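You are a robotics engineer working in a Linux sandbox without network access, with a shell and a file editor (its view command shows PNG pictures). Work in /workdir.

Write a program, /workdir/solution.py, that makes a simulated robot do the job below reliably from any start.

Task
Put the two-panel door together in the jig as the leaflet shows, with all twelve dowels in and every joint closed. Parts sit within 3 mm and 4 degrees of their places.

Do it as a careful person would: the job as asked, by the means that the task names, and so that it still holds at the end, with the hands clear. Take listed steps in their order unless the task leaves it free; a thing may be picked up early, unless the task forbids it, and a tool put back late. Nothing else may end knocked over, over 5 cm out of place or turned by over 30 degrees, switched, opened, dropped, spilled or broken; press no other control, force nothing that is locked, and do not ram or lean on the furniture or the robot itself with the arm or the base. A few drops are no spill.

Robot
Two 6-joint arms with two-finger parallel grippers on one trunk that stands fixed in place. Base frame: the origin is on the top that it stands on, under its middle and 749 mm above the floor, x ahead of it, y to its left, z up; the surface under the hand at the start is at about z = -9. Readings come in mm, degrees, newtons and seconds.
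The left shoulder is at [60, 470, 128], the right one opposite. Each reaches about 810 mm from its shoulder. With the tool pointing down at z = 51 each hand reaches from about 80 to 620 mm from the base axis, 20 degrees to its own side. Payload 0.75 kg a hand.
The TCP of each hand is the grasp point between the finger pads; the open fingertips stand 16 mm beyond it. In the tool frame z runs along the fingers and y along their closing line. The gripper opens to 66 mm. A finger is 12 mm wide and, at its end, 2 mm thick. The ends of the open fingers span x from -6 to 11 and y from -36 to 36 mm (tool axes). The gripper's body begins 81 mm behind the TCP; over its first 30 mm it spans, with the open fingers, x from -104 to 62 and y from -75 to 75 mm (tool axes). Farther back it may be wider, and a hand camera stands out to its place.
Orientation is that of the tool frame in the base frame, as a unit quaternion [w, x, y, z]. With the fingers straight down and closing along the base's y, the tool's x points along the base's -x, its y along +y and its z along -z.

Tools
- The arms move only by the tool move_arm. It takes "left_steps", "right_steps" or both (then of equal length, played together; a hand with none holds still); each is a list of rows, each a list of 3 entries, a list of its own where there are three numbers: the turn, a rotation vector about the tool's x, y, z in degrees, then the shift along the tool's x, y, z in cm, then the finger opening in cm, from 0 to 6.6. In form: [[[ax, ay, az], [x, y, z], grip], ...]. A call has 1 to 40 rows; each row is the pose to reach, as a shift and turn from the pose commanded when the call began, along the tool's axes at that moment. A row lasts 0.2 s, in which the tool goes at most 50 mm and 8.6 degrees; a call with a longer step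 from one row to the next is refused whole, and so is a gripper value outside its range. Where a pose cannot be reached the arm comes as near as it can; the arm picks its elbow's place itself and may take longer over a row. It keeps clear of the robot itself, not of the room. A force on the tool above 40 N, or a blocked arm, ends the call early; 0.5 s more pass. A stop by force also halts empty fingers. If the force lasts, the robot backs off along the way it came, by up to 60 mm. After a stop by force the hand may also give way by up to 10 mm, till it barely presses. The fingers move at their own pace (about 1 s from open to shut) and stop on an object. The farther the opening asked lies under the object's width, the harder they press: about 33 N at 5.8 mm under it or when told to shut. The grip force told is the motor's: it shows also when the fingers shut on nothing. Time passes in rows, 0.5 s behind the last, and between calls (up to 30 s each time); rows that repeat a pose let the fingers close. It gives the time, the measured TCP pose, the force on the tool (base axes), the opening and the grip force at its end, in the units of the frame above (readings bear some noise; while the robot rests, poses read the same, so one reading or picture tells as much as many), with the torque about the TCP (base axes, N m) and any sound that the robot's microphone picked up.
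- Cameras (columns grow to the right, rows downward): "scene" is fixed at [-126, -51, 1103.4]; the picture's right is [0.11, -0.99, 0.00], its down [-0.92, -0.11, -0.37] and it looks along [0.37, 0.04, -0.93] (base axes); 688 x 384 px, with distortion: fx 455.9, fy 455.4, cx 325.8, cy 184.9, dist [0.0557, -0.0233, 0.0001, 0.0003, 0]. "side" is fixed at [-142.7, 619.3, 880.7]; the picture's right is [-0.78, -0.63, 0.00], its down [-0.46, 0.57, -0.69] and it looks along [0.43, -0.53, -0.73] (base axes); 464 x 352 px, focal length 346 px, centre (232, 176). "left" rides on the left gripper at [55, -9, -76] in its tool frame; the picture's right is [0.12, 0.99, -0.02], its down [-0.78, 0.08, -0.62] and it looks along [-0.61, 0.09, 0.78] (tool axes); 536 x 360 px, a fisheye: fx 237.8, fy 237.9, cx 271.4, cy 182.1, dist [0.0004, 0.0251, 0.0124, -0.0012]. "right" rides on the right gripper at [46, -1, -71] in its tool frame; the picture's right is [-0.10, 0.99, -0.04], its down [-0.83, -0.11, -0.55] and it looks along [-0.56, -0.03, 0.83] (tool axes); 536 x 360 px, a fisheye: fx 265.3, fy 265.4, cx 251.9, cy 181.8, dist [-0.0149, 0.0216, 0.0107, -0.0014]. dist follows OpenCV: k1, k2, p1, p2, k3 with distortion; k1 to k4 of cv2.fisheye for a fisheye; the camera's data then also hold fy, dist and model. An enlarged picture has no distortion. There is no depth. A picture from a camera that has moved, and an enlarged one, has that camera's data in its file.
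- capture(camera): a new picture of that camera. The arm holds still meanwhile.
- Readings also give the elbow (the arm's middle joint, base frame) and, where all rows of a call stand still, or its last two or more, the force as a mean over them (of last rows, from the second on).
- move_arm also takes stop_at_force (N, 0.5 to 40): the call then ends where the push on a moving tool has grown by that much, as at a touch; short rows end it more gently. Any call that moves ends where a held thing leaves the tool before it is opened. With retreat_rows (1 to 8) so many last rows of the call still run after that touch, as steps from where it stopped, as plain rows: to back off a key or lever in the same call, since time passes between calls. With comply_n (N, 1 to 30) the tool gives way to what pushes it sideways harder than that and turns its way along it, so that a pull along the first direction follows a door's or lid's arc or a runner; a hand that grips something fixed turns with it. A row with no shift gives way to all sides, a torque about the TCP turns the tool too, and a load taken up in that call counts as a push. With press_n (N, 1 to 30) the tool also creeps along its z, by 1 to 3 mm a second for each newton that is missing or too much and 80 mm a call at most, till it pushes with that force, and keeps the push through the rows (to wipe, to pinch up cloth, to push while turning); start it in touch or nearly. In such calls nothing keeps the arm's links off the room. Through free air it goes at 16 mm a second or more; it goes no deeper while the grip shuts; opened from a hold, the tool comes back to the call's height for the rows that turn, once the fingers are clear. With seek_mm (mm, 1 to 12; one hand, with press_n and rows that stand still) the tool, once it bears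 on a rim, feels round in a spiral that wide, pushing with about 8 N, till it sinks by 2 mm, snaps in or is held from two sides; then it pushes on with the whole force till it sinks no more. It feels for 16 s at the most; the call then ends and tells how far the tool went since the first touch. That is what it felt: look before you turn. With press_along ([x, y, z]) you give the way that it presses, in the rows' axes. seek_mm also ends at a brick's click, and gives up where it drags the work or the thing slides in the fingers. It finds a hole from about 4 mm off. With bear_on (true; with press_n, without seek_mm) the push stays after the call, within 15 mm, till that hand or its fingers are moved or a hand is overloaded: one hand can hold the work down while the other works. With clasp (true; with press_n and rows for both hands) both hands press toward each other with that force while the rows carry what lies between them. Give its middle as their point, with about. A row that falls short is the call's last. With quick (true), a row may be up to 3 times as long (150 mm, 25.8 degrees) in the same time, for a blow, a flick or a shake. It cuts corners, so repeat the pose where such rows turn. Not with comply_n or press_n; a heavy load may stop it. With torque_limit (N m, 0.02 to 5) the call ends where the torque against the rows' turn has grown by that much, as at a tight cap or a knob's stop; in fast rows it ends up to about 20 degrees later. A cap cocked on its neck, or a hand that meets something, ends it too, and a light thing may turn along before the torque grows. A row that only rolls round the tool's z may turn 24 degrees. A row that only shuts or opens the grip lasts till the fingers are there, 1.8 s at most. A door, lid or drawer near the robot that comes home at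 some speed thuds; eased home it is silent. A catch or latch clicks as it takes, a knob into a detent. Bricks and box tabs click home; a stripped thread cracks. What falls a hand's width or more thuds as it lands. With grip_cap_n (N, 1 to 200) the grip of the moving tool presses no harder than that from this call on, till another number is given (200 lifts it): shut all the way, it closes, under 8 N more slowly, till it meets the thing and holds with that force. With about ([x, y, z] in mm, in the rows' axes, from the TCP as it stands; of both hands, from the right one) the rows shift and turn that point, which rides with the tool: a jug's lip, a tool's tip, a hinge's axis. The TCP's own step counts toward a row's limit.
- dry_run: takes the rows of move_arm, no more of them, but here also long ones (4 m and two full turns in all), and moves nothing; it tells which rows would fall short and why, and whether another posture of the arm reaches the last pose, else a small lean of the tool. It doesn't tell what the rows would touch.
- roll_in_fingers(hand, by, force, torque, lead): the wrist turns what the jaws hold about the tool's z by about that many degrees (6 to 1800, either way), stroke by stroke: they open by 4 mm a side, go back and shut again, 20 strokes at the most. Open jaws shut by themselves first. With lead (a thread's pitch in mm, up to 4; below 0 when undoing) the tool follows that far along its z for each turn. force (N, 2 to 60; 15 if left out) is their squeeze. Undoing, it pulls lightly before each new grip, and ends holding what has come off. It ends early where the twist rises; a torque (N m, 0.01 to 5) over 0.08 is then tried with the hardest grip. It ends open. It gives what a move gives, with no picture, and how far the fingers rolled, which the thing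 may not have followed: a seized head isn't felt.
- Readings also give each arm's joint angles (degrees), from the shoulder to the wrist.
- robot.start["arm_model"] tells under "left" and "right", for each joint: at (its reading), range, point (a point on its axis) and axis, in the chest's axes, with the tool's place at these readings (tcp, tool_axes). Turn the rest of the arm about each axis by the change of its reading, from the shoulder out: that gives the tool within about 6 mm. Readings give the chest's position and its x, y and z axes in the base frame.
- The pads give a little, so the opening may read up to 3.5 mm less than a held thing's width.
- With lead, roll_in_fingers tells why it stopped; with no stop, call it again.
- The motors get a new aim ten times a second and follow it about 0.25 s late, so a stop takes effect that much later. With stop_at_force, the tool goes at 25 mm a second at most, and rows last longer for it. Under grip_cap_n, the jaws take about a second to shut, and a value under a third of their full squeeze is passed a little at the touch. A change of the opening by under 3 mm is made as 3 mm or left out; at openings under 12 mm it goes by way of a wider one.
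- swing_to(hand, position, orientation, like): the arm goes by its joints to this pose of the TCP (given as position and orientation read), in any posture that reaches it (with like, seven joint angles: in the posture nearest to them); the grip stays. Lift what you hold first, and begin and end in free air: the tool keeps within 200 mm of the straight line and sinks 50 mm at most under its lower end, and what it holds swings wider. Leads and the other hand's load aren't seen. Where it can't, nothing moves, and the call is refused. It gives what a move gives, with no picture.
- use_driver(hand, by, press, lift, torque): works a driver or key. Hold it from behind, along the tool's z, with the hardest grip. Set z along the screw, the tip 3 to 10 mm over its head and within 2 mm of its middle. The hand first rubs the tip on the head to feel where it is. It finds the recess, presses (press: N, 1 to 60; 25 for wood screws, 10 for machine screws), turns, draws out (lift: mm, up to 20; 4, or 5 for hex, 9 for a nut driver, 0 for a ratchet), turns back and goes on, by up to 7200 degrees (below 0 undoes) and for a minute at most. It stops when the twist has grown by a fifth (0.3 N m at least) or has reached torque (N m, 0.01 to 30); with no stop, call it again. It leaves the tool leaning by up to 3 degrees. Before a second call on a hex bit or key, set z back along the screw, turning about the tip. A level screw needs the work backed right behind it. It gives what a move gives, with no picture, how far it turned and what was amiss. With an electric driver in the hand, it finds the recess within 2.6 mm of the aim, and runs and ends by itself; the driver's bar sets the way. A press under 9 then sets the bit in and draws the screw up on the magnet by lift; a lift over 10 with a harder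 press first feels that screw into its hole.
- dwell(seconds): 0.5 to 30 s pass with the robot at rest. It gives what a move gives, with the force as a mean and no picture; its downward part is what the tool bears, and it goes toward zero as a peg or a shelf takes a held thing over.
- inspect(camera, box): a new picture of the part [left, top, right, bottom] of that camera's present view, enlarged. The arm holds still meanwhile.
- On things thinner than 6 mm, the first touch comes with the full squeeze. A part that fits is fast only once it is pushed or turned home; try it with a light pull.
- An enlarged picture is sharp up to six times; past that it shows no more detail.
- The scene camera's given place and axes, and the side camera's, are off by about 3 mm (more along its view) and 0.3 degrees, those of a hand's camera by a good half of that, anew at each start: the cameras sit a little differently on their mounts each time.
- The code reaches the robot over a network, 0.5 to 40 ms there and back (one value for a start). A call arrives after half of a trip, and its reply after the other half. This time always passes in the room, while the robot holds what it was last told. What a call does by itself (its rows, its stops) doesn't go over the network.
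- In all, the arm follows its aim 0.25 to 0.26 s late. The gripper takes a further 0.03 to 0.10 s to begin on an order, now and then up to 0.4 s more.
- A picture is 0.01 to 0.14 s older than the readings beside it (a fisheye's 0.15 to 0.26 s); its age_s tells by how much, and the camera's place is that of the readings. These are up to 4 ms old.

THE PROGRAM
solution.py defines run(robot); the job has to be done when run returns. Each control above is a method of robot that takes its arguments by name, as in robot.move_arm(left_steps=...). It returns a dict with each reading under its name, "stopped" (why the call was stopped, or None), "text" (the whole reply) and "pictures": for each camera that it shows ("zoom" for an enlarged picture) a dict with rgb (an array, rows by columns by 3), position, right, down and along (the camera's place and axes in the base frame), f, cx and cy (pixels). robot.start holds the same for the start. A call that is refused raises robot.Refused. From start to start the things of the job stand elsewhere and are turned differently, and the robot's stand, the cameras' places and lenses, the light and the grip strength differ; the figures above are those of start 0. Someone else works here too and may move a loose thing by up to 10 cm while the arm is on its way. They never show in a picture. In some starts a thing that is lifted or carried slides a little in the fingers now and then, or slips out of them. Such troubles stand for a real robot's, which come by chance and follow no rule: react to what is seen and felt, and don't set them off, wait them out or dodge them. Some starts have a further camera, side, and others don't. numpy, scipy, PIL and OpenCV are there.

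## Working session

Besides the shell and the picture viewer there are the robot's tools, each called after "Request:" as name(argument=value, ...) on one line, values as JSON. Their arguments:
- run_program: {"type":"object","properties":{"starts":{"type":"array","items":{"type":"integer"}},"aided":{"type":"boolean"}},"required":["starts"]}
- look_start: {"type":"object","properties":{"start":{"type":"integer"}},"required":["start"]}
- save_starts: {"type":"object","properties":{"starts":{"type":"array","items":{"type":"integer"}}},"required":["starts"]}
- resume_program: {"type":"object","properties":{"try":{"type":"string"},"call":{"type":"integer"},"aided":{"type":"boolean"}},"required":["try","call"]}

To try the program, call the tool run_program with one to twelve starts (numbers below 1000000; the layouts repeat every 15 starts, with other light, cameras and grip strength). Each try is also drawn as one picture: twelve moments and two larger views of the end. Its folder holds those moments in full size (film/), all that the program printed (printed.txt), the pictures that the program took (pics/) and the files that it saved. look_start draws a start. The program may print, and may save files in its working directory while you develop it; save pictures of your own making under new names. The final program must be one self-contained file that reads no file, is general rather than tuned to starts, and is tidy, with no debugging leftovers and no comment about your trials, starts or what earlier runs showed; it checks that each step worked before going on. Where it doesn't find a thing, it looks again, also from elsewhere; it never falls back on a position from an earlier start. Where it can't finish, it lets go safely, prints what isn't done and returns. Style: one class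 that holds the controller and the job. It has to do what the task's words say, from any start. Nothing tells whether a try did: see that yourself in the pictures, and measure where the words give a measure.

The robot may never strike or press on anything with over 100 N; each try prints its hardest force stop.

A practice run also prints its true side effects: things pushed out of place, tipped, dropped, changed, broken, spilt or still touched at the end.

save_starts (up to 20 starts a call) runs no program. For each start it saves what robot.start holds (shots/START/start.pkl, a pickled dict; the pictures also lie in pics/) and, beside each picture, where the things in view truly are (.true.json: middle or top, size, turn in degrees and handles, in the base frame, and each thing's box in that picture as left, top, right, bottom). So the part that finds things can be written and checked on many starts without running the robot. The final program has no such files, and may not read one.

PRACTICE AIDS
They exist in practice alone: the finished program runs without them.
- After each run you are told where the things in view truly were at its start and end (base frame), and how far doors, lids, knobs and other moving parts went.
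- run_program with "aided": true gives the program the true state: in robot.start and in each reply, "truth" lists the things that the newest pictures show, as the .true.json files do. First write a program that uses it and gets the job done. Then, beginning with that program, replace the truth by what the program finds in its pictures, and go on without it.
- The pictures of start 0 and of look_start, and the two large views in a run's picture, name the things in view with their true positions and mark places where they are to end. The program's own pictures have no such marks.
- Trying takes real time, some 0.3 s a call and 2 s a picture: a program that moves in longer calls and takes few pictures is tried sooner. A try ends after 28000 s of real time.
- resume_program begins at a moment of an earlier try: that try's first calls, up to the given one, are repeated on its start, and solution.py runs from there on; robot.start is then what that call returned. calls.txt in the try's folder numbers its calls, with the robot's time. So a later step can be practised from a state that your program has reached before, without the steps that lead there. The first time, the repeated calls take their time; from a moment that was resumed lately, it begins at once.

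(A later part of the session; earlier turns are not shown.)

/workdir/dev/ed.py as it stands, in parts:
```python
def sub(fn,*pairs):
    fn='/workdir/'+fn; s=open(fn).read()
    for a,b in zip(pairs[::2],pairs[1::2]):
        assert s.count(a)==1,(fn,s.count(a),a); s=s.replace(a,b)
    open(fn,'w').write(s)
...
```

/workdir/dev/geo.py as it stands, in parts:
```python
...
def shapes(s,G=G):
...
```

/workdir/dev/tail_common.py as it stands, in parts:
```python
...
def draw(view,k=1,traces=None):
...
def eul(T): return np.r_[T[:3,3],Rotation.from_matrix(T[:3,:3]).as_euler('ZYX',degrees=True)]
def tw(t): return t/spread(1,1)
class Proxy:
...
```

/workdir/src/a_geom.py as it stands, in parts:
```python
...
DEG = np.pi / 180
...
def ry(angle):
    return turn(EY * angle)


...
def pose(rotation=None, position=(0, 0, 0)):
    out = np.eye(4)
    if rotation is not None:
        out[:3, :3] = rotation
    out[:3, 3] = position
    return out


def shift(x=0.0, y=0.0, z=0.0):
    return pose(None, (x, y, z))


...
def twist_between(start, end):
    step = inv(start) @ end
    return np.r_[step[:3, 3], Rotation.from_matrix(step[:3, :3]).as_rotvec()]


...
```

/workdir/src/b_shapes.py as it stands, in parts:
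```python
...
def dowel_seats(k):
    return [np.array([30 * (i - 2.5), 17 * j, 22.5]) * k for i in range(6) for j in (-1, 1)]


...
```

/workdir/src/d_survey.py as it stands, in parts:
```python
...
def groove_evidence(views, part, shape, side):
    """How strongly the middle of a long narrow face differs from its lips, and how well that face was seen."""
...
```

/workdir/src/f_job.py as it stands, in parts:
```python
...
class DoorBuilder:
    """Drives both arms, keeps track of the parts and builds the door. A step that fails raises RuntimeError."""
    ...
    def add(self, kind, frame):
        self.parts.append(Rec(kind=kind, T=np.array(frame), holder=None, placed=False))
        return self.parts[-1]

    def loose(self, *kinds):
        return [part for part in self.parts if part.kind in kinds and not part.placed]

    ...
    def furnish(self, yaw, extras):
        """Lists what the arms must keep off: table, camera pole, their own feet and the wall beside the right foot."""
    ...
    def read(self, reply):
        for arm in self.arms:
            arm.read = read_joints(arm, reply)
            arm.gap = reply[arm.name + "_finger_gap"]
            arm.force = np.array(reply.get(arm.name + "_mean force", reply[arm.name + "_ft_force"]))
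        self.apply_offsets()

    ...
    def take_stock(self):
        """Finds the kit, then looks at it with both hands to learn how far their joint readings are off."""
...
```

```bash
cd /workdir && cat src/f_job.py; cat dev/tail_common.py dev/tail_stock.py dev/build.sh dev/lib.py dev/ed.py
```

```text
# ---------------------------------------------------------------- the job

# Joint angles of the right arm in degrees; the left arm takes their mirror image.
PARKED = (8, -45, 90, 0, 100, 0)
STOCKTAKING = [(84, 0, 121, -40, 54, 120), (56, 42, 49, 6, 106, 144), (50, -16, 114, 41, 51, 69),
               (56, 47, 42, 22, 80, 46), (85, -6, 125, -67, 44, -61), (80, 21, 86, -41, 87, -78),
               (48, 35, 68, 38, 63, -124)]
WEIGHTS = dict(stile=1.1, rail=0.5, twin=0.5, panel=0.75, dowel=0.0)


class DoorBuilder:
    """Drives both arms, keeps track of the parts and builds the door. A step that fails raises RuntimeError."""

    def __init__(self, robot):
        self.robot = robot
        self.rng = np.random.default_rng(1)
        self.arms = [make_arm(name, robot.start) for name in ("left", "right")]
        self.left, self.right = self.arms
        self.overhead = {key: value for key, value in robot.start["pictures"]["scene"].items() if key != "rgb"}
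        self.overhead["size"] = np.array(robot.start["pictures"]["scene"]["rgb"].shape[1::-1])
        self.scene = node(camera_pose(self.overhead))
        self.scale, self.shapes = 1.0, kit_shapes(1.0)
        self.table, self.parts, self.room = -5.0, [], []
        self.jig = self.tray = None
        self.read(robot.start)
        self.furnish(0.0, [(plain_shape((150, 170, 100)), shift(430, -370, 95))])

    # ------------------------------------------------------------ what is where

    def other(self, arm):
        return self.right if arm is self.left else self.left

    def add(self, kind, frame):
        self.parts.append(Rec(kind=kind, T=np.array(frame), holder=None, placed=False))
        return self.parts[-1]

    def loose(self, *kinds):
        return [part for part in self.parts if part.kind in kinds and not part.placed]

    @staticmethod
    def chain_of(part):
        return [part.holder.tool, part] if part.holder else [part]

    def where(self, part):
        return chained(self.chain_of(part))

    def furnish(self, yaw, extras):
        """Lists what the arms must keep off: table, camera pole, their own feet and the wall beside the right foot."""
        wall = pose(rz(yaw), self.right.shoulder) @ shift(0, -102 - 100 * abs(np.sin(yaw)) - 200, 0)
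        self.room = [(plain_shape((900, 900, 50)), shift(300, 0, self.table - 50)),
                     (plain_shape((30, 30, 900)), shift()), (plain_shape((50, 50, 40)), shift()),
                     (plain_shape((130, 130, 100)), shift(0, 0, 820)),
                     (plain_shape((900, 200, 900)), wall), (plain_shape((900, 200, 900)), shift(300, 860, 0)),
                     (plain_shape((200, 900, 900)), shift(890, 0, 0))] + extras
        for arm in self.arms:
            self.room += [(plain_shape((150, 102, 14)), shift(*arm.shoulder * [0, 1, 0] + [12, 0, 6])),
                          (plain_shape((72, 72, 80)), shift(*arm.shoulder * [1, 1, 0] + [0, 0, 70]))]

    def obstacles(self, arm, skip=(), extra=(), alone=False):
        """The boxes that an arm must keep off; with alone, those of the other arm and its load are left out."""
        bodies = [(self.shapes[part.kind], self.where(part)) for part in self.parts
                  if part.holder is not arm and not (alone and part.holder) and not any(part is s for s in skip)]
        if not alone:
            bodies += arm_bodies(self.other(arm), self.other(arm).q, self.other(arm).gap)
        return boxed(self.room + bodies + list(extra))

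    def load_points(self, part, in_hand):
        return apply(in_hand, skin(self.shapes[part.kind].solids[0], 18))

    # ------------------------------------------------------------ moving

    def read(self, reply):
        for arm in self.arms:
            arm.read = read_joints(arm, reply)
            arm.gap = reply[arm.name + "_finger_gap"]
            arm.force = np.array(reply.get(arm.name + "_mean force", reply[arm.name + "_ft_force"]))
        self.apply_offsets()

    def apply_offsets(self):
        for arm in self.arms:
            arm.q = arm.read + arm.offsets
            arm.tool = node(links(arm, arm.q).tool)

    def anchor(self, arm, rise=0.0):
        """Gives the arm a pose in base coordinates, so that the pose which later rows build on is known."""
        chain = links(arm, arm.read)
        arm.aim = joints_for(arm, shift(z=rise) @ chain.tool, 0.3)
        arm.aim = (arm.read if arm.aim is None else arm.aim) - sag(chain)
        tool = links(arm, arm.aim).tool
        like = np.insert(arm.aim * arm.signs / DEG, 2, 0).tolist()
        self.read(self.robot.swing_to(hand=arm.name, position=tool[:3, 3].tolist(), like=like,
                                      orientation=np.roll(Rotation.from_matrix(tool[:3, :3]).as_quat(), 1).tolist()))

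    def aims(self, arm, path):
        """What to ask of the soft joints so that they follow a path: against weight, friction and their lag."""
        out, before = [], arm.q
        for q, after in zip(path, list(path[1:]) + [path[-1]]):
            chain = links(arm, q)
            droop = sag(chain)
            if arm.held:
                rates = jacobian(chain, apply(chain.tool, arm.held.T[:3, 3]))
                droop -= rates[2] * WEIGHTS[arm.held.kind] / STIFFNESS
            arm.heading = np.clip(arm.heading + (q - before) / (0.06 * DEG), -1, 1)
            out.append(q - arm.offsets - droop + arm.heading * DEAD_BAND + EXTRA_LAG * (after - q) / 0.2)
            before = q
        return out

    def play(self, *plans, **options):
        """Sends (arm, aims) plans as rows. Gives the reason if the robot stopped them early."""
        length = max(len(aims) for _, aims in plans)
        for first in range(0, length, 40):
            steps, last = {}, {}
            for arm, aims in plans:
                batch = [aims[min(row, len(aims) - 1)] for row in range(first, min(first + 40, length))]
                twists = [twist_between(links(arm, arm.aim).tool, links(arm, aim).tool) for aim in batch]
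                steps[arm.name + "_steps"] = [[(t[3:] / DEG).tolist(), (t[:3] / 10).tolist(), arm.grip / 10] for t in twists]
                last[arm.name] = batch[-1]
            reply = self.robot.move_arm(**steps, **options)
            self.read(reply)
            for arm, _ in plans:
                arm.aim = arm.read if reply["stopped"] else last[arm.name]
            if reply["stopped"]:
                return reply["stopped"]
        return None

    def follow(self, arm, path, step):
        rows = paced(arm, path, step)
        stopped = self.play((arm, self.aims(arm, rows + rows[-1:])))
        if stopped:
            raise RuntimeError(f"the {arm.name} arm was stopped: {stopped}")

    def route(self, arm, goal, alone=False):
        boxes = self.obstacles(arm, alone=alone)
        load = self.load_points(arm.held, arm.held.T) if arm.held else None
        for wanted in (22, 10):
            path = find_path(arm.q, goal, lambda q: clearance(arm, q, arm.gap, boxes, load), self.rng, wanted)
            if path:
                return path
        raise RuntimeError(f"the {arm.name} arm has no free way")

    def travel(self, arm, goal):
        """Takes an arm to these joint angles round all that is known; the other arm gives way if it must."""
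        if reach_of(arm.q, goal) < 4:
            return
        partner = self.other(arm)
        load = self.load_points(arm.held, arm.held.T) if arm.held else None
        if not partner.held and clearance(arm, goal, arm.gap, boxed(arm_bodies(partner, partner.q, partner.gap)), load) < 10:
            self.park(partner)
        self.follow(arm, self.route(arm, goal), 28 if arm.held else 36)

    @staticmethod
    def mirrored(arm, degrees):
        return np.array(degrees) * DEG * arm.signs

    def park(self, arm):
        goal = self.mirrored(arm, PARKED)
        if reach_of(arm.q, goal) > 30:
            self.follow(arm, self.route(arm, goal), 36)

    # ------------------------------------------------------------ looking

    def zoom(self, camera, lens, pixels, least):
        middle = (pixels.min(axis=0) + pixels.max(axis=0)) / 2
        half = np.maximum(pixels.max(axis=0) - middle, least / 2)
        middle = np.clip(middle, 10, lens["size"] - 10)
        box = np.r_[np.maximum(middle - half, 0), np.minimum(middle + half, lens["size"])]
        return self.robot.inspect(camera=camera, box=[int(edge) for edge in box])["pictures"]["zoom"]

    def staged(self, view):
        view.things = [(self.shapes[part.kind], [view.tools[part.holder.name], part] if part.holder else [part])
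                       for part in self.parts]
        return view

    def view_of(self, picture, chain, owner=None):
        screens = []
        for arm in self.arms:
            hand = hand_of(arm, arm.gap)
            screens.append((hand.fingers if arm is owner else hand, [arm.tool]))
            screens += [(shape, [node(frame)]) for shape, frame in arm_bodies(arm, arm.q, arm.gap)[:2]]
        view = make_view(picture, chain, [], screens)
        view.arm, view.tools = owner, {arm.name: arm.tool for arm in self.arms}
        return self.staged(view)

    def overview(self, points):
        """An enlarged picture of these points from the scene camera."""
        local = apply(inv(self.scene.T), points)
        pixels = local[:, :2] / local[:, 2:] * self.overhead["f"] + [self.overhead["cx"], self.overhead["cy"]]
        return self.view_of(self.zoom("scene", self.overhead, pixels, 64), [self.scene])

    def look(self, arm, points, least=150):
        """An enlarged picture of these points from a hand's camera."""
        local = apply(inv(arm.tool.T @ arm.camera), points)
        angles = np.arctan2(np.linalg.norm(local[:, :2], axis=1), local[:, 2])[:, None]
        pixels = unit(local[:, :2]) * angles * arm.lens["f"] + [arm.lens["cx"], arm.lens["cy"]]
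        picture = self.zoom(arm.name, arm.lens, pixels, least)
        lens = inv(links(arm.nominal, arm.read).tool) @ camera_pose(picture)
        view = self.view_of(picture, [arm.tool, node(twisted(np.eye(4), arm.mount) @ lens)], arm)
        view.read, view.lens = arm.read, lens
        return view

    def look_ahead(self, arm):
        ahead = [(x, y, 100) for x in (-5, -110) for y in (-95, 95)]
        return self.look(arm, apply(arm.tool.T, arm.camera[:3, 3] + ahead))

    def viewpoint(self, arm, points, ways, ranges, extra=(), hiding=()):
        """The best joint angles from which a free hand sees the points, or None.

        ways lists (direction toward the camera, cost); the hand keeps off the extra bodies and looks past hiding.
        """
        middle, options = points.mean(axis=0), []
        for (way, cost), (rank, distance) in itertools.product(ways, enumerate(ranges)):
            level = unit(np.cross(way, EZ))
            for roll in np.arange(8) * np.pi / 4:
                axes = np.c_[np.cross(level, -way), level, -way] @ rz(roll) @ ry(13 * DEG)
                q = joints_for(arm, pose(axes, middle + way * distance - axes @ arm.camera[:3, 3]))
                if q is not None:
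                    options.append((cost + 0.4 * rank + strain(q) + reach_of(arm.q, q) / 1500, q))
        boxes = self.obstacles(arm, extra=extra)
        partner = self.other(arm)
        bodies = [(self.shapes[part.kind], self.where(part)) for part in self.parts] + list(hiding)
        bodies = [(shape, [node(frame)]) for shape, frame in bodies + arm_bodies(partner, partner.q, partner.gap)]
        best = (np.inf, None)
        for cost, q in sorted(options, key=lambda option: option[0]):
            if cost > best[0]:
                break
            if clearance(arm, q, arm.gap, boxes) > 16:
                cost += 3 * blocked(apply(links(arm, q).tool, arm.camera[:3, 3]), points, bodies).mean()
                best = min(best, (cost, q), key=lambda option: option[0])
        return best[1]

    def visit(self, arm, points, bearing, rise, ranges, extra=(), least=150):
        """Looks at points with a free hand from about this bearing and height angle (degrees)."""
        ways = [(rz((bearing + a) * DEG) @ ry(-np.clip(rise + b, -5, 85) * DEG) @ EX, (a / 40) ** 2 + (b / 25) ** 2)
                for a in range(-45, 46, 15) for b in (-12, 0, 12, 24)]
        q = self.viewpoint(arm, points, ways, ranges, extra)
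        if q is None:
            return []
        self.travel(arm, q)
        return [self.look(arm, points, least)]

    def corners(self, parts, grow=0.0):
        points = np.concatenate([apply(self.where(part), self.shapes[part.kind].solids[0].corners) for part in parts])
        return points + unit(points - points.mean(axis=0)) * grow

    # ------------------------------------------------------------ taking stock

    def area(self, x_from, x_to, y_from, y_to, height=0.0):
        return np.array(list(itertools.product((x_from, x_to), (y_from, y_to), (self.table, self.table + height))))

    def resize(self, scale, views):
        self.scale, self.shapes = scale, kit_shapes(scale)
        for view in views:
            self.staged(view)

    def find_kit(self):
        """Finds jig, parts and leaflet in pictures of the scene camera."""
        wide = self.overview(self.area(110, 640, -500, 560))
        searches = [("jig", 6, (425, 66), (220, 400, -110, 110), np.arange(76, 105, 1.5), 1, 0),
                    ("stock", 15, (180, 64), (130, 400, -480, -220), np.arange(75, 106, 3), 1, 0),
                    ("plank", 14, (384, 40), (80, 520, -170, 170), np.arange(60, 121, 1.5), 2, 1),
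                    ("slat", 19, (173, 40), (180, 450, 150, 560), np.arange(-36, 37, 3), 3, 1)]
        self.parts = []
        for kind, height, size, region, yaws, count, pale in searches:
            slabs = find_slabs(wide, self.table + height, size, region, yaws * DEG, count, pale)
            if len(slabs) < count:
                raise RuntimeError("not all of the kit can be seen")
            for _, x, y, yaw in slabs:
                lying = rz(yaw + (kind == "slat") * np.pi / 2) @ rx(np.pi / 2)
                self.add(kind, pose(lying, (x, y, self.table + height - 5.5)) if pale else pose(rz(yaw), (x, y, self.table)))
        self.jig, self.tray = self.parts[:2]
        views = [self.overview(self.corners(self.loose(*kinds), 20)) for kinds in (("jig", "plank"), ("slat",))]
        views.append(self.overview(self.area(self.tray.T[0, 3] - 50, 540, *self.tray.T[1, 3] + [-120, 120], 190)))
        trials, guesses = [], [part.T for part in self.parts]
        for scale in np.arange(0.9, 1.07, 0.01):
            self.resize(scale, views)
            for part, guess in zip(self.parts, guesses):
                part.T = guess
                search(views, part, twist_grid(resting_spread(guess, 8, 0, 0, 2), 2.0, 1 * DEG), 2)
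            result = fit(views, [(part, resting_spread(part.T, 3, 0, 0, 1)) for part in self.parts], (3, 2))
            trials.append((support(result.traces)[0], scale, [part.T for part in self.parts]))
        _, scale, frames = max(trials, key=lambda trial: trial[0])
        for part, frame in zip(self.parts, frames):
            part.T = frame
        self.resize(scale, views)
        self.find_panels(views[2])
        leaflet = find_leaflet(wide, self.table)
        if leaflet is None:
            raise RuntimeError("the leaflet cannot be seen")
        foot, yaw, width = leaflet
        self.leaflet = (plain_shape((100, max(width, 450) / 2 + 15, 170)), pose(rz(yaw) @ ry(18 * DEG), foot) @ shift(85, 0, 150))
        self.furnish(np.arctan2(-self.jig.T[0, 0], self.jig.T[1, 0]), [self.leaflet])
        return views

    def find_panels(self, view):
        axes = self.jig.T[:3, :3]
        guess = pose(axes, (self.tray.T[0, 3] + 165, self.tray.T[1, 3], self.table + 100 * self.scale))
        rack = self.add("rack", guess @ shift(z=-100 * self.scale))
        best = (-1.0, None, None)
        for spacing, lean in itertools.product(range(56, 73, 4), (-2 * DEG, 2 * DEG)):
            pair = [node(pose(rx(lean), (0, side * spacing / 2, 100 * self.scale))) for side in (-1, 1)]
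            view.things = [(self.shapes["panel"], [rack, link]) for link in pair]
            rack.T = guess @ shift(z=-100 * self.scale)
            search([view], rack, twist_grid(spread([60, 75, 0], 0), 3.0, 1), 3)
            search([view], rack, twist_grid(spread([8, 8, 0], 0), 1.0, 1), 2)
            result = fit([view], [(link, spread([2, 3, 1], [2, 0.2, 0.5])) for link in pair], (4, 3, 2))
            best = max(best, (support(result.traces)[0], rack.T, pair), key=lambda trial: trial[0])
        rack.T = best[1]
        for link in best[2]:
            self.add("panel", rack.T @ link.T)
        self.staged(view)

    def take_stock(self):
        """Finds the kit, then looks at it with both hands to learn how far their joint readings are off."""
        for arm in self.arms:
            self.anchor(arm, 30)
        for arm in self.arms:
            self.park(arm)
        overviews = self.find_kit()
        views = []
        for arm in self.arms:
            for degrees in STOCKTAKING:
                q = self.mirrored(arm, degrees)
                if clearance(arm, q, arm.gap, self.obstacles(arm)) > 20:
                    self.travel(arm, q)
                    views.append(self.look_ahead(arm))
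            self.park(arm)
        for view in views:
            link = node(np.eye(4))
            view.chain.append(link)
            search([view], link, twist_grid(spread(0, [10, 10, 8]), 1, np.array([0.85, 0.85, 2]) * DEG), 4)
            search([view], link, twist_grid(spread(10, [3, 3, 1.5]), [10, 10, 5], np.array([0.75, 0.75, 1.5]) * DEG), 2.5)
            view.support = support(fit([view], [(link, spread(20, 5))], (5, 3, 2)).traces)[0]
            view.chain[0].T = chained(view.chain) @ inv(view.chain[1].T)
            view.chain.pop()
        self.calibrate(views, overviews, (6, 4, 3), [view for view in views if view.support > 0.55])
        self.calibrate(views, overviews, (6, 4, 3, 2))
        slats = self.corners(self.loose("slat"), 10)
        views += self.visit(self.left, slats, 100, 45, (230, 280))
        views += self.visit(self.left, slats, -100, 45, (230, 280))
        views += self.visit(self.right, self.corners([self.tray], 20), 120, 55, (220, 270))
        views += self.visit(self.right, self.corners(self.loose("panel"), 15), 120, 40, (300, 350))
        for reaches in ((8, 5, 3, 2), (3, 2)):
            self.calibrate(views, overviews, reaches)
        self.table = self.jig.T[2, 3]
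        self.furnish(np.arctan2(-self.jig.T[0, 0], self.jig.T[1, 0]), [self.leaflet])
        return views, overviews

    def calibrate(self, views, overviews, reaches, trusted=None):
        """Fits joint offsets, camera mounts, the kit's size and all its places to the pictures at once."""
        sizes = np.r_[np.array([0.7, 0.7, 0.7, 2.5, 2.5, 2.5]) * DEG, spread(1.7, 0.17), spread(1.7, 0.35)]
        chains = [links(view.arm, view.read + view.arm.offsets) for view in views]
        free = [(view.chain[0], spread(0.25, 0.06), chain.tool) for view, chain in zip(views, chains)]
        free.append((self.scene, spread([4, 4, 8], 0.35), camera_pose(self.overhead)))
        for part in self.parts:
            if part.kind in ("jig", "stock", "rack"):
                free.append((part, resting_spread(part.T, 12, 8, 0.01, 2), levelled(part.T)))
            else:
                free.append((part, resting_spread(part.T, 12, 8, 2, 2)))
        shared = np.zeros((len(free), 6, 37))
        for rows, view, chain in zip(shared, views, chains):
            rates = np.kron(np.eye(2), chain.tool[:3, :3].T) @ jacobian(chain, chain.tool[:3, 3])
            first = 18 * (view.arm is self.right)
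            rows[:, first:first + 18] = np.c_[rates, np.eye(6), carried(inv(chain.tool) @ view.arm.base)] * sizes
        for rows, view in zip(shared, views + overviews[:1]):
            rows[:3, 36] = -0.015 * view.chain[0].T[:3, :3].T @ chained(view.chain)[:3, 3]
        result = fit((trusted or views) + overviews, free, reaches, shared=shared.reshape(-1, 37))
        for arm, errors in zip(self.arms, result.sources[:36].reshape(2, 18) * sizes):
            arm.offsets, arm.mount = arm.offsets + errors[:6], arm.mount + errors[6:12]
            arm.base = arm.footing = twisted(arm.base, errors[12:])
        growth = 1 + 0.015 * result.sources[36]
        for link in self.parts + [self.scene]:
            link.T = pose(link.T[:3, :3], link.T[:3, 3] * growth)
        for view in views:
            view.chain[0].T = links(view.arm, view.read + view.arm.offsets).tool
            view.chain[1].T = twisted(np.eye(4), view.arm.mount) @ view.lens
        self.resize(self.scale * growth, views + overviews)
        self.apply_offsets()
        return result

# ---- development harness
import pickle, time, os, traceback, sys
np.set_printoptions(precision=2,suppress=True,linewidth=200)
def draw(view,k=1,traces=None):
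    if traces is None:
        traces=traces_of([view],[],8)
        for t in traces: find_edges(t,3); match_edges(t,1.5)
    im=cv2.resize(view.image.clip(0,255).astype(np.uint8),None,fx=k,fy=k,interpolation=cv2.INTER_CUBIC)[...,::-1].copy()
    for t in traces:
        if t.view is view:
            for p,g,w in zip(t.pixels,t.gap,t.weight):
                cv2.circle(im,tuple((((p+.5)*k-.5)*16).round().astype(int)),16,(0,255,0) if abs(g)<1.3 and w>.05 else (0,0,255),-1,cv2.LINE_AA,4)
    return im
def eul(T): return np.r_[T[:3,3],Rotation.from_matrix(T[:3,:3]).as_euler('ZYX',degrees=True)]
def tw(t): return t/spread(1,1)
class Proxy:
    def __init__(s,robot,n=0,keep=False): s.r=robot; s.n=n; s.start=robot.start; s.Refused=robot.Refused; s.log=[] if keep else None; s.t=0; s.truth=robot.start.get('truth')
    def __getattr__(s,name):
        f=getattr(s.r,name)
        def call(**kw):
            r=f(**kw); s.n+=1; s.t=r.get('t',s.t); s.truth=r.get('truth',s.truth); s.last=r
            if s.log is not None: s.log.append((name,kw,r))
            extra=[l for l in r['text'].split('\n') if any(w in l.lower() for w in('sound','heard','click','thud','short','stopp','microph'))]
            if extra: print('   #%d'%s.n,' | '.join(extra)[:260])
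            return r
        return call
class Replay:
    Refused=ValueError
    def __init__(s,fn): d=pickle.load(open(fn,'rb')); s.start=d['start']; s.log=d['log']; s.i=0
    def __getattr__(s,name):
        def call(**kw):
            n,k,r=s.log[s.i]; s.i+=1; assert n==name,(n,name); return r
        return call
def run(robot):
    p=Proxy(robot,keep=True); b=DoorBuilder(p); t0=time.process_time()
    try:
        views,ov=b.take_stock()
        print('s %.3f table %.1f cpu %.0f'%(b.scale,b.table,time.process_time()-t0),np.array([getattr(v,'support',0) for v in views]))
        for i,v in enumerate(ov+views): cv2.imwrite('v%02d.jpg'%i,draw(v))
    except Exception: traceback.print_exc(file=sys.stdout)
    pickle.dump(dict(start=robot.start,log=p.log),open('log.pkl','wb'))
#!/bin/bash
cd /workdir; cat src/[a-y]*.py dev/tail_common.py dev/tail_$1.py > solution.py; shift; for l in "$@"; do echo "$l" >> solution.py; done; python3 -m py_compile solution.py
import glob,pickle,time,sys
for _f in sorted(glob.glob('/workdir/src/[a-y]*.py'))+['/workdir/dev/tail_common.py']: exec(compile(open(_f).read(),_f,'exec'))
def sub(fn,*pairs):
    fn='/workdir/'+fn; s=open(fn).read()
    for a,b in zip(pairs[::2],pairs[1::2]):
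        assert s.count(a)==1,(fn,s.count(a),a); s=s.replace(a,b)
    open(fn,'w').write(s)
def redef(fn,name,text):
    """replace the def called name by text"""
    import re
    fn='/workdir/'+fn; s=open(fn).read(); m=list(re.finditer(r'^( *)def %s\('%name,s,re.M)); assert len(m)==1,(name,len(m)); m=m[0]; n=len(m.group(1))
    e=re.compile(r'\n+(?= {0,%d}[^ \n])|\n*\Z'%n).search(s,m.end())
    open(fn,'w').write(s[:m.start()]+text.strip('\n')+s[e.start():])
```

View /workdir/start0/pics/000_scene.png

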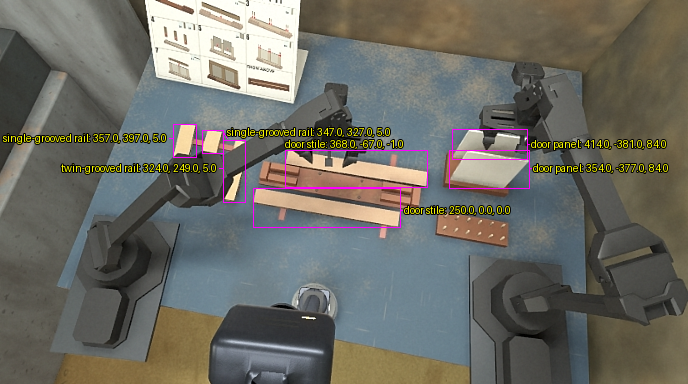

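View /workdir/start0/pics/000_side.png

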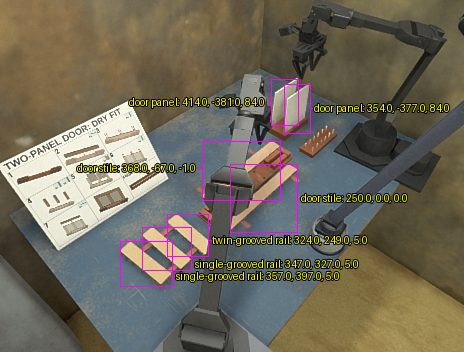

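```bash
cd /workdir && ls runs/010_start0 runs/010_start0/pics | head -80; python3 - <<'E'
import json,glob
for f in sorted(glob.glob('shots/0/pics/*scene*.true.json')):
    d=json.load(open(f))
    for t in (d if isinstance(d,list) else d.get('things',d)): print(json.dumps(t)[:330])
E
```

```text
runs/010_start0:
calls.txt
film
film.png
log.pkl
pics
printed.txt
solution.py
v00.jpg
v01.jpg
v02.jpg
v03.jpg
v04.jpg
v05.jpg
v06.jpg
v07.jpg
v08.jpg
v09.jpg
v10.jpg
v11.jpg
v12.jpg
v13.jpg
v14.jpg
v15.jpg
v16.jpg
v17.jpg
v18.jpg
v19.jpg

runs/010_start0/pics:
000_left.json
000_left.png
000_right.json
000_right.png
000_scene.json
000_scene.png
000_side.json
000_side.png
006_zoom.json
006_zoom.png
007_zoom.json
007_zoom.png
009_zoom.json
009_zoom.png
010_zoom.json
010_zoom.png
013_zoom.json
013_zoom.png
015_zoom.json
015_zoom.png
018_zoom.json
018_zoom.png
020_zoom.json
020_zoom.png
023_zoom.json
023_zoom.png
025_zoom.json
025_zoom.png
028_zoom.json
028_zoom.png
034_zoom.json
034_zoom.png
037_zoom.json
037_zoom.png
039_zoom.json
039_zoom.png
042_zoom.json
042_zoom.png
044_zoom.json
044_zoom.png
047_zoom.json
047_zoom.png
053_zoom.json
053_zoom.png
056_zoom.json
056_zoom.png
060_zoom.json
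060_zoom.png
063_zoom.json
063_zoom.png
{"name": "door stile", "centre": [368.0, -67.0, -1.0], "size": [373.0, 11.0, 39.0], "yaw": -94.0, "tilt": 96, "foot_top_z": [-9.0, 7.0], "box": [285, 150, 427, 187]}
{"name": "door stile", "centre": [250.0, 0.0, 0.0], "size": [373.0, 11.0, 39.0], "yaw": -94.0, "tilt": 90, "foot_top_z": [-6.0, 5.0], "box": [253, 188, 400, 227]}
{"name": "single-grooved rail", "centre": [347.0, 327.0, 5.0], "size": [39.0, 11.0, 168.0], "yaw": 88.0, "tilt": 90, "foot_top_z": [-1.0, 10.0], "box": [202, 130, 223, 153]}
{"name": "twin-grooved rail", "centre": [324.0, 249.0, 5.0], "size": [39.0, 11.0, 168.0], "yaw": 86.0, "tilt": 90, "foot_top_z": [-1.0, 10.0], "box": [223, 140, 245, 202]}
{"name": "single-grooved rail", "centre": [357.0, 397.0, 5.0], "size": [39.0, 11.0, 168.0], "yaw": -89.0, "tilt": 90, "foot_top_z": [-1.0, 10.0], "box": [173, 124, 196, 157]}
{"name": "door panel", "centre": [354.0, -377.0, 84.0], "size": [135.0, 5.0, 175.0], "yaw": -94.0, "tilt": 2, "foot_top_z": [-3.0, 172.0], "box": [449, 150, 529, 188]}
{"name": "door panel", "centre": [414.0, -381.0, 84.0], "size": [135.0, 5.0, 175.0], "yaw": -94.0, "tilt": 2, "foot_top_z": [-3.0, 172.0], "box": [452, 129, 527, 159]}
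{"name": "fluted dowel", "centre": [223.0, -297.0, 12.0], "size": [6.0, 6.0, 33.0], "yaw": -94.0, "tilt": 0, "foot_top_z": [-4.0, 29.0]}
{"name": "fluted dowel", "centre": [221.0, -325.0, 12.0], "size": [6.0, 6.0, 33.0], "yaw": -94.0, "tilt": 0, "foot_top_z": [-4.0, 29.0]}
{"name": "fluted dowel", "centre": [219.0, -353.0, 12.0], "size": [6.0, 6.0, 33.0], "yaw": -94.0, "tilt": 0, "foot_top_z": [-4.0, 29.0]}
{"name": "fluted dowel", "centre": [217.0, -381.0, 12.0], "size": [6.0, 6.0, 33.0], "yaw": -94.0, "tilt": 0, "foot_top_z": [-4.0, 29.0]}
{"name": "fluted dowel", "centre": [215.0, -409.0, 12.0], "size": [6.0, 6.0, 33.0], "yaw": -94.0, "tilt": 0, "foot_top_z": [-4.0, 29.0]}
{"name": "fluted dowel", "centre": [213.0, -436.0, 12.0], "size": [6.0, 6.0, 33.0], "yaw": -94.0, "tilt": 0, "foot_top_z": [-4.0, 29.0]}
{"name": "fluted dowel", "centre": [255.0, -299.0, 12.0], "size": [6.0, 6.0, 33.0], "yaw": -94.0, "tilt": 0, "foot_top_z": [-4.0, 29.0]}
{"name": "fluted dowel", "centre": [253.0, -327.0, 12.0], "size": [6.0, 6.0, 33.0], "yaw": -94.0, "tilt": 0, "foot_top_z": [-4.0, 29.0]}
{"name": "fluted dowel", "centre": [251.0, -355.0, 12.0], "size": [6.0, 6.0, 33.0], "yaw": -94.0, "tilt": 0, "foot_top_z": [-4.0, 29.0]}
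```

```bash
cd /workdir && cat dev/tail_servo.py; head -5 runs/010_start0/calls.txt; python3 - <<'E'
exec(open('/workdir/dev/ed.py').read())
sub('src/f_job.py','''        self.furnish(np.arctan2(-self.jig.T[0, 0], self.jig.T[1, 0]), [self.leaflet])
        return views, overviews
''','''        self.furnish(np.arctan2(-self.jig.T[0, 0], self.jig.T[1, 0]), [self.leaflet])
        self.sort_out(views + overviews)
        return views, overviews

    def sort_out(self, views):
        """Tells by their grooves which way round stiles and rails lie and which rail is the twin; lists the dowels."""
        def grooves(part):
            found = [groove_evidence(views, part, self.shapes[part.kind], side) for side in (-1, 1)]
            return [np.clip(mark - 0.2, -0.2, 0.2) * min(weight / 60, 1) for mark, weight in found]

        twin = max(self.loose("slat"), key=lambda part: min(grooves(part)))
        for part in self.loose("plank", "slat"):
            back, front = part.evidence = grooves(part)
            part.T = part.T @ pose(ry(np.pi * (back > front)))
            part.kind = "stile" if part.kind == "plank" else "twin" if part is twin else "rail"
        self.tray.kind = "tray"
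        for seat in dowel_seats(self.scale):
            self.add("dowel", self.tray.T @ shift(*seat))
''')
E
cat > dev/tail_stock.py <<'E'
def run(robot):
    p=Proxy(robot,keep=True); b=DoorBuilder(p); t0=time.process_time()
    try:
        views,ov=b.take_stock()
        print('s %.3f table %.1f cpu %.0f'%(b.scale,b.table,time.process_time()-t0),np.array([getattr(v,'support',0) for v in views]))
        print(np.array([q.evidence for q in b.parts if hasattr(q,'evidence')]).ravel())
        for i,v in enumerate(ov+views): cv2.imwrite('v%02d.jpg'%i,draw(v))
        pickle.dump({k:v for k,v in b.__dict__.items() if k!='robot'},open('ck_%d.pkl'%p.n,'wb'))
    except Exception: traceback.print_exc(file=sys.stdout)
    pickle.dump(dict(start=robot.start,log=p.log),open('log.pkl','wb'))
E
dev/build.sh stock
```

```text
def run(robot):
    p=Proxy(robot); b=DoorBuilder(p); rng=np.random.default_rng(0); a=b.right
    for arm in b.arms: b.anchor(arm,30)
    T=pose(rx(.4)@rz(np.pi/2)@DOWN,(300,-50,150)); b.travel(a,joints_for(a,T)); I=np.eye(6)
    def series(tag,f,n=12):
        out=[]; base=a.aim.copy(); q0=a.q.copy()
        for i in range(n): b.play((a,[base+d*DEG for d in f(i)])); out.append((a.q-q0-(a.aim-base))/DEG)
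        out=np.array(out); print(tag,'sd',out[2:].std(0),'j4',out[:,4])
    for d in (.03,.1,.3,1,3): series('roll %.2f'%d,lambda i:[I[5]*d*(i+1)])
    series('roll 1 hold',lambda i:[-I[5]*(i+1)]*5)
    series('roll out-back',lambda i:[I[5]*3,I[5]*0])
    for d in (.03,.1,.3,-1): series('pitch %.2f'%d,lambda i:[I[4]*d*(i+1)])
    series('pitch .3 hold',lambda i:[I[4]*.3*(i+1)]*5)
    series('pitch .3 slow',lambda i:[I[4]*.3*(i+u) for u in np.linspace(.1,1,10)])
    series('waist .1',lambda i:[I[0]*.1*(i+1)])
    series('shoulder .1',lambda i:[I[1]*.1*(i+1)])
    print(p.last['text'])
1 0.8 s swing_to
2 1.6 s swing_to
3 6.4 s move_arm
4 10.4 s move_arm
5 10.4 s inspect
```

Request:
run_program(starts=[0,1,2], aided=true)

```text
start 0: the program ran to its end; ended at 115 s after 44 calls; force stops 0; side effects: none; picture: runs/013_start0/film.png
truly, at the start (base frame, mm): door stile middle [368.0, -67.0, -1.0], turned -94.0 degrees; door stile middle [250.0, 0.0, 0.0], turned -94.0 degrees; single-grooved rail middle [347.0, 327.0, 5.0], turned 88.0 degrees; twin-grooved rail middle [324.0, 249.0, 5.0], turned 86.0 degrees; single-grooved rail middle [357.0, 397.0, 5.0], turned -89.0 degrees; door panel middle [354.0, -377.0, 84.0], turned -94.0 degrees; door panel middle [414.0, -381.0, 84.0], turned -94.0 degrees; fluted dowel middle [223.0, -297.0, 12.0], turned -94.0 degrees; fluted dowel middle [221.0, -325.0, 12.0], turned -94.0 degrees; fluted dowel middle [219.0, -353.0, 12.0], turned -94.0 degrees; fluted dowel middle [217.0, -381.0, 12.0], turned -94.0 degrees; fluted dowel middle [215.0, -409.0, 12.0], turned -94.0 degrees; fluted dowel middle [213.0, -436.0, 12.0], turned -94.0 degrees; fluted dowel middle [255.0, -299.0, 12.0],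 turned -94.0 degrees; fluted dowel middle [253.0, -327.0, 12.0], turned -94.0 degrees; fluted dowel middle [251.0, -355.0, 12.0], turned -94.0 degrees
truly, at the end (base frame, mm): door stile middle [368.0, -67.0, -1.0], turned -94.0 degrees; door stile middle [250.0, 0.0, 0.0], turned -94.0 degrees; single-grooved rail middle [347.0, 327.0, 5.0], turned 88.0 degrees; twin-grooved rail middle [324.0, 249.0, 5.0], turned 86.0 degrees; single-grooved rail middle [357.0, 397.0, 5.0], turned -89.0 degrees; door panel middle [354.0, -377.0, 84.0], turned -94.0 degrees; door panel middle [414.0, -381.0, 84.0], turned -94.0 degrees; fluted dowel middle [223.0, -297.0, 12.0], turned -94.0 degrees; fluted dowel middle [221.0, -325.0, 12.0], turned -94.0 degrees; fluted dowel middle [219.0, -353.0, 12.0], turned -94.0 degrees; fluted dowel middle [217.0, -381.0, 12.0], turned -94.0 degrees; fluted dowel middle [215.0, -409.0, 12.0], turned -94.0 degrees; fluted dowel middle [213.0, -436.0, 12.0], turned -94.0 degrees; fluted dowel middle [255.0, -299.0, 12.0], turned -94.0 degrees; fluted dowel middle [253.0, -327.0, 12.0], turned -94.0 degrees; fluted dowel middle [251.0, -355.0, 12.0], turned -94.0 degrees
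s 0.933 table -9.1 cpu 16 [0.85 0.89 0.83 0.8  0.7  0.89 0.7  0.86 0.8  0.88 0.8  0.7  0.81 0.   0.   0.   0.  ]
[ 0.2  -0.18 -0.   -0.11  0.2  -0.19  0.2   0.2  -0.18  0.2 ]

start 1: the program ran to its end; ended at 136 s after 47 calls; force stops 0; side effects: none; picture: runs/013_start1/film.png
truly, at the start (base frame, mm): door stile middle [377.0, 22.0, 8.0], turned -98.0 degrees; door stile middle [199.0, 49.0, 8.0], turned -95.0 degrees; single-grooved rail middle [321.0, 267.0, 13.0], turned -103.0 degrees; twin-grooved rail middle [316.0, 354.0, 13.0], turned -92.0 degrees; single-grooved rail middle [334.0, 436.0, 13.0], turned -111.0 degrees; door panel middle [331.0, -344.0, 93.0], turned -95.0 degrees; door panel middle [396.0, -349.0, 93.0], turned -95.0 degrees; fluted dowel middle [201.0, -262.0, 21.0], turned -95.0 degrees; fluted dowel middle [199.0, -290.0, 21.0], turned -95.0 degrees; fluted dowel middle [197.0, -318.0, 21.0], turned -95.0 degrees; fluted dowel middle [194.0, -346.0, 21.0], turned -95.0 degrees; fluted dowel middle [192.0, -374.0, 21.0], turned -95.0 degrees; fluted dowel middle [190.0, -402.0, 21.0], turned -95.0 degrees; fluted dowel middle [233.0, -265.0, 21.0], turned -95.0 degrees; fluted dowel middle [231.0, -293.0, 21.0], turned -95.0 degrees; fluted dowel middle [228.0, -321.0, 21.0], turned -95.0 degrees
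truly, at the end (base frame, mm): door stile middle [377.0, 22.0, 8.0], turned -98.0 degrees; door stile middle [199.0, 49.0, 8.0], turned -95.0 degrees; single-grooved rail middle [321.0, 267.0, 13.0], turned -103.0 degrees; twin-grooved rail middle [316.0, 354.0, 13.0], turned -92.0 degrees; single-grooved rail middle [334.0, 436.0, 13.0], turned -111.0 degrees; door panel middle [331.0, -344.0, 93.0], turned -95.0 degrees; door panel middle [396.0, -349.0, 93.0], turned -95.0 degrees; fluted dowel middle [201.0, -262.0, 21.0], turned -95.0 degrees; fluted dowel middle [199.0, -290.0, 21.0], turned -95.0 degrees; fluted dowel middle [197.0, -318.0, 21.0], turned -95.0 degrees; fluted dowel middle [194.0, -346.0, 21.0], turned -95.0 degrees; fluted dowel middle [192.0, -374.0, 21.0], turned -95.0 degrees; fluted dowel middle [190.0, -402.0, 21.0], turned -95.0 degrees; fluted dowel middle [233.0, -265.0, 21.0], turned -95.0 degrees; fluted dowel middle [231.0, -293.0, 21.0], turned -95.0 degrees; fluted dowel middle [228.0, -321.0, 21.0], turned -95.0 degrees
s 0.938 table -2.2 cpu 16 [0.85 0.88 0.84 0.82 0.84 0.88 0.84 0.79 0.81 0.86 0.9  0.83 0.83 0.   0.   0.   0.  ]
[ 0.2  -0.19  0.2  -0.    0.2   0.2   0.2  -0.18  0.2  -0.2 ]

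start 2: the program ran to its end; ended at 126 s after 45 calls; force stops 0; side effects: none; picture: runs/013_start2/film.png
truly, at the start (base frame, mm): door stile middle [428.0, -43.0, -2.0], turned -73.0 degrees; door stile middle [217.0, -56.0, -1.0], turned -94.0 degrees; single-grooved rail middle [334.0, 239.0, 4.0], turned -80.0 degrees; twin-grooved rail middle [303.0, 310.0, 4.0], turned -89.0 degrees; single-grooved rail middle [298.0, 395.0, 4.0], turned -73.0 degrees; door panel middle [375.0, -372.0, 87.0], turned -90.0 degrees; door panel middle [443.0, -372.0, 87.0], turned -90.0 degrees; fluted dowel middle [245.0, -358.0, 12.0], turned -90.0 degrees; fluted dowel middle [245.0, -387.0, 12.0], turned -90.0 degrees; fluted dowel middle [246.0, -415.0, 12.0], turned -90.0 degrees; fluted dowel middle [246.0, -444.0, 12.0], turned -90.0 degrees; fluted dowel middle [278.0, -386.0, 12.0], turned -90.0 degrees; fluted dowel middle [278.0, -415.0, 12.0], turned -90.0 degrees; fluted dowel middle [278.0, -444.0, 12.0], turned -90.0 degrees; door leaflet middle [606.0, 302.0, 123.0], turned -76.0 degrees
truly, at the end (base frame, mm): door stile middle [428.0, -43.0, -2.0], turned -73.0 degrees; door stile middle [217.0, -56.0, -1.0], turned -94.0 degrees; single-grooved rail middle [334.0, 239.0, 4.0], turned -80.0 degrees; twin-grooved rail middle [303.0, 310.0, 4.0], turned -89.0 degrees; single-grooved rail middle [298.0, 395.0, 4.0], turned -73.0 degrees; door panel middle [375.0, -372.0, 87.0], turned -90.0 degrees; door panel middle [443.0, -372.0, 87.0], turned -90.0 degrees; fluted dowel middle [245.0, -358.0, 12.0], turned -90.0 degrees; fluted dowel middle [245.0, -387.0, 12.0], turned -90.0 degrees; fluted dowel middle [246.0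, -415.0, 12.0], turned -90.0 degrees; fluted dowel middle [246.0, -444.0, 12.0], turned -90.0 degrees; fluted dowel middle [278.0, -358.0, 12.0], turned -90.0 degrees; fluted dowel middle [278.0, -386.0, 12.0], turned -90.0 degrees; fluted dowel middle [278.0, -415.0, 12.0], turned -90.0 degrees; fluted dowel middle [278.0, -444.0, 12.0], turned -90.0 degrees; door leaflet middle [606.0, 302.0, 123.0], turned -76.0 degrees
s 0.966 table -10.2 cpu 16 [0.89 0.9  0.82 0.85 0.81 0.9  0.82 0.62 0.9  0.91 0.63 0.68 0.89 0.   0.   0.   0.  ]
[ 0.15 -0.    0.2  -0.18  0.2   0.2   0.2  -0.2   0.2  -0.2 ]
```

```bash
cd /workdir && cat >> dev/lib.py <<'E'
def load(fn):
    b=DoorBuilder.__new__(DoorBuilder); b.__dict__.update(pickle.load(open(glob.glob('/workdir/runs/'+fn)[0],'rb'))); return b
E
python3 - <<'E'
exec(open('/workdir/dev/lib.py').read())
for k in (0,2):
    b=load('013_start%d/ck_*'%k)
    for p in b.parts[:12]: print(p.kind,eul(p.T).round(1))
    for a in b.arms: print(a.offsets/DEG,tw(a.mount),tw(twist_between(a.nominal.base,a.base)))
E
```

```text
jig [311.4 -28.6  -9.1  86.1  -0.   -0. ]
tray [ 232.7 -369.3   -8.9   86.     0.    -0. ]
stile [246.7  -1.2  -0.2 -93.4  -0.   90.1]
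stile [365.1 -67.3  -1.1 -93.4  -0.1  96.9]
rail [352.6 397.    4.7 -88.6   0.6  90. ]
twin [320.3 248.1   4.4  86.2  -1.6  90.1]
rail [342.5 326.6   4.7  88.1  -0.5  90.1]
rack [ 382.7 -379.8   -8.1   86.1    0.     0. ]
panel [ 412.6 -381.6   84.1   86.    -0.1   -1.6]
panel [ 352.5 -377.4   79.9   85.9    0.1    1.7]
dowel [ 243.7 -440.1   12.1   86.     0.    -0. ]
dowel [ 212.  -438.    12.1   86.     0.    -0. ]
[ 0.85  0.17 -0.47 -2.22  2.72 -0.51] [ 0.9  -0.98 -2.29 -0.01 -0.   -0.  ] [ 2.13 -0.35 -0.22 -0.    0.07  0.21]
[ 0.24  0.28  0.11 -0.14 -0.66  0.83] [ 1.58  3.02 -0.84  0.05  0.09  0.  ] [-2.32 -2.26  0.29 -0.04 -0.32  0.06]
jig [316.  -27.9 -10.2  89.9  -0.    0. ]
tray [ 259.8 -372.9   -9.7   89.9    0.    -0. ]
stile [428.4 -44.6  -2.8 -73.4   0.5  91.2]
stile [217.2 -56.4  -0.9 -94.   -0.   89.8]
twin [304.4 309.6   3.9  90.7  -0.6  90.2]
rail [335.3 238.5   3.8 -80.3   0.6  89.9]
rail [300.5 394.7   4.1 -73.7   0.4  89.9]
rack [ 410.3 -373.7   -9.1   89.8    0.     0. ]
panel [ 441.5 -373.6   86.2   89.8   -0.1   -1.5]
panel [ 373.9 -373.6   86.5   89.8   -0.1   -1.5]
dowel [ 276.1 -445.4   12.    89.9    0.    -0. ]
dowel [ 243.3 -445.3   12.    89.9    0.    -0. ]
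[ 0.14 -0.26 -0.55 -1.46 -0.04 -0.14] [-0.48 -0.24  0.4   0.12  0.02 -0.  ] [0.05 1.84 0.33 0.05 0.61 0.03]
[-0.08 -0.15  0.44 -0.82  0.9   4.33] [-1.8   0.08  0.33  0.07  0.12  0.02] [ 3.16  0.33  1.45 -0.02  0.21 -0.02]
```

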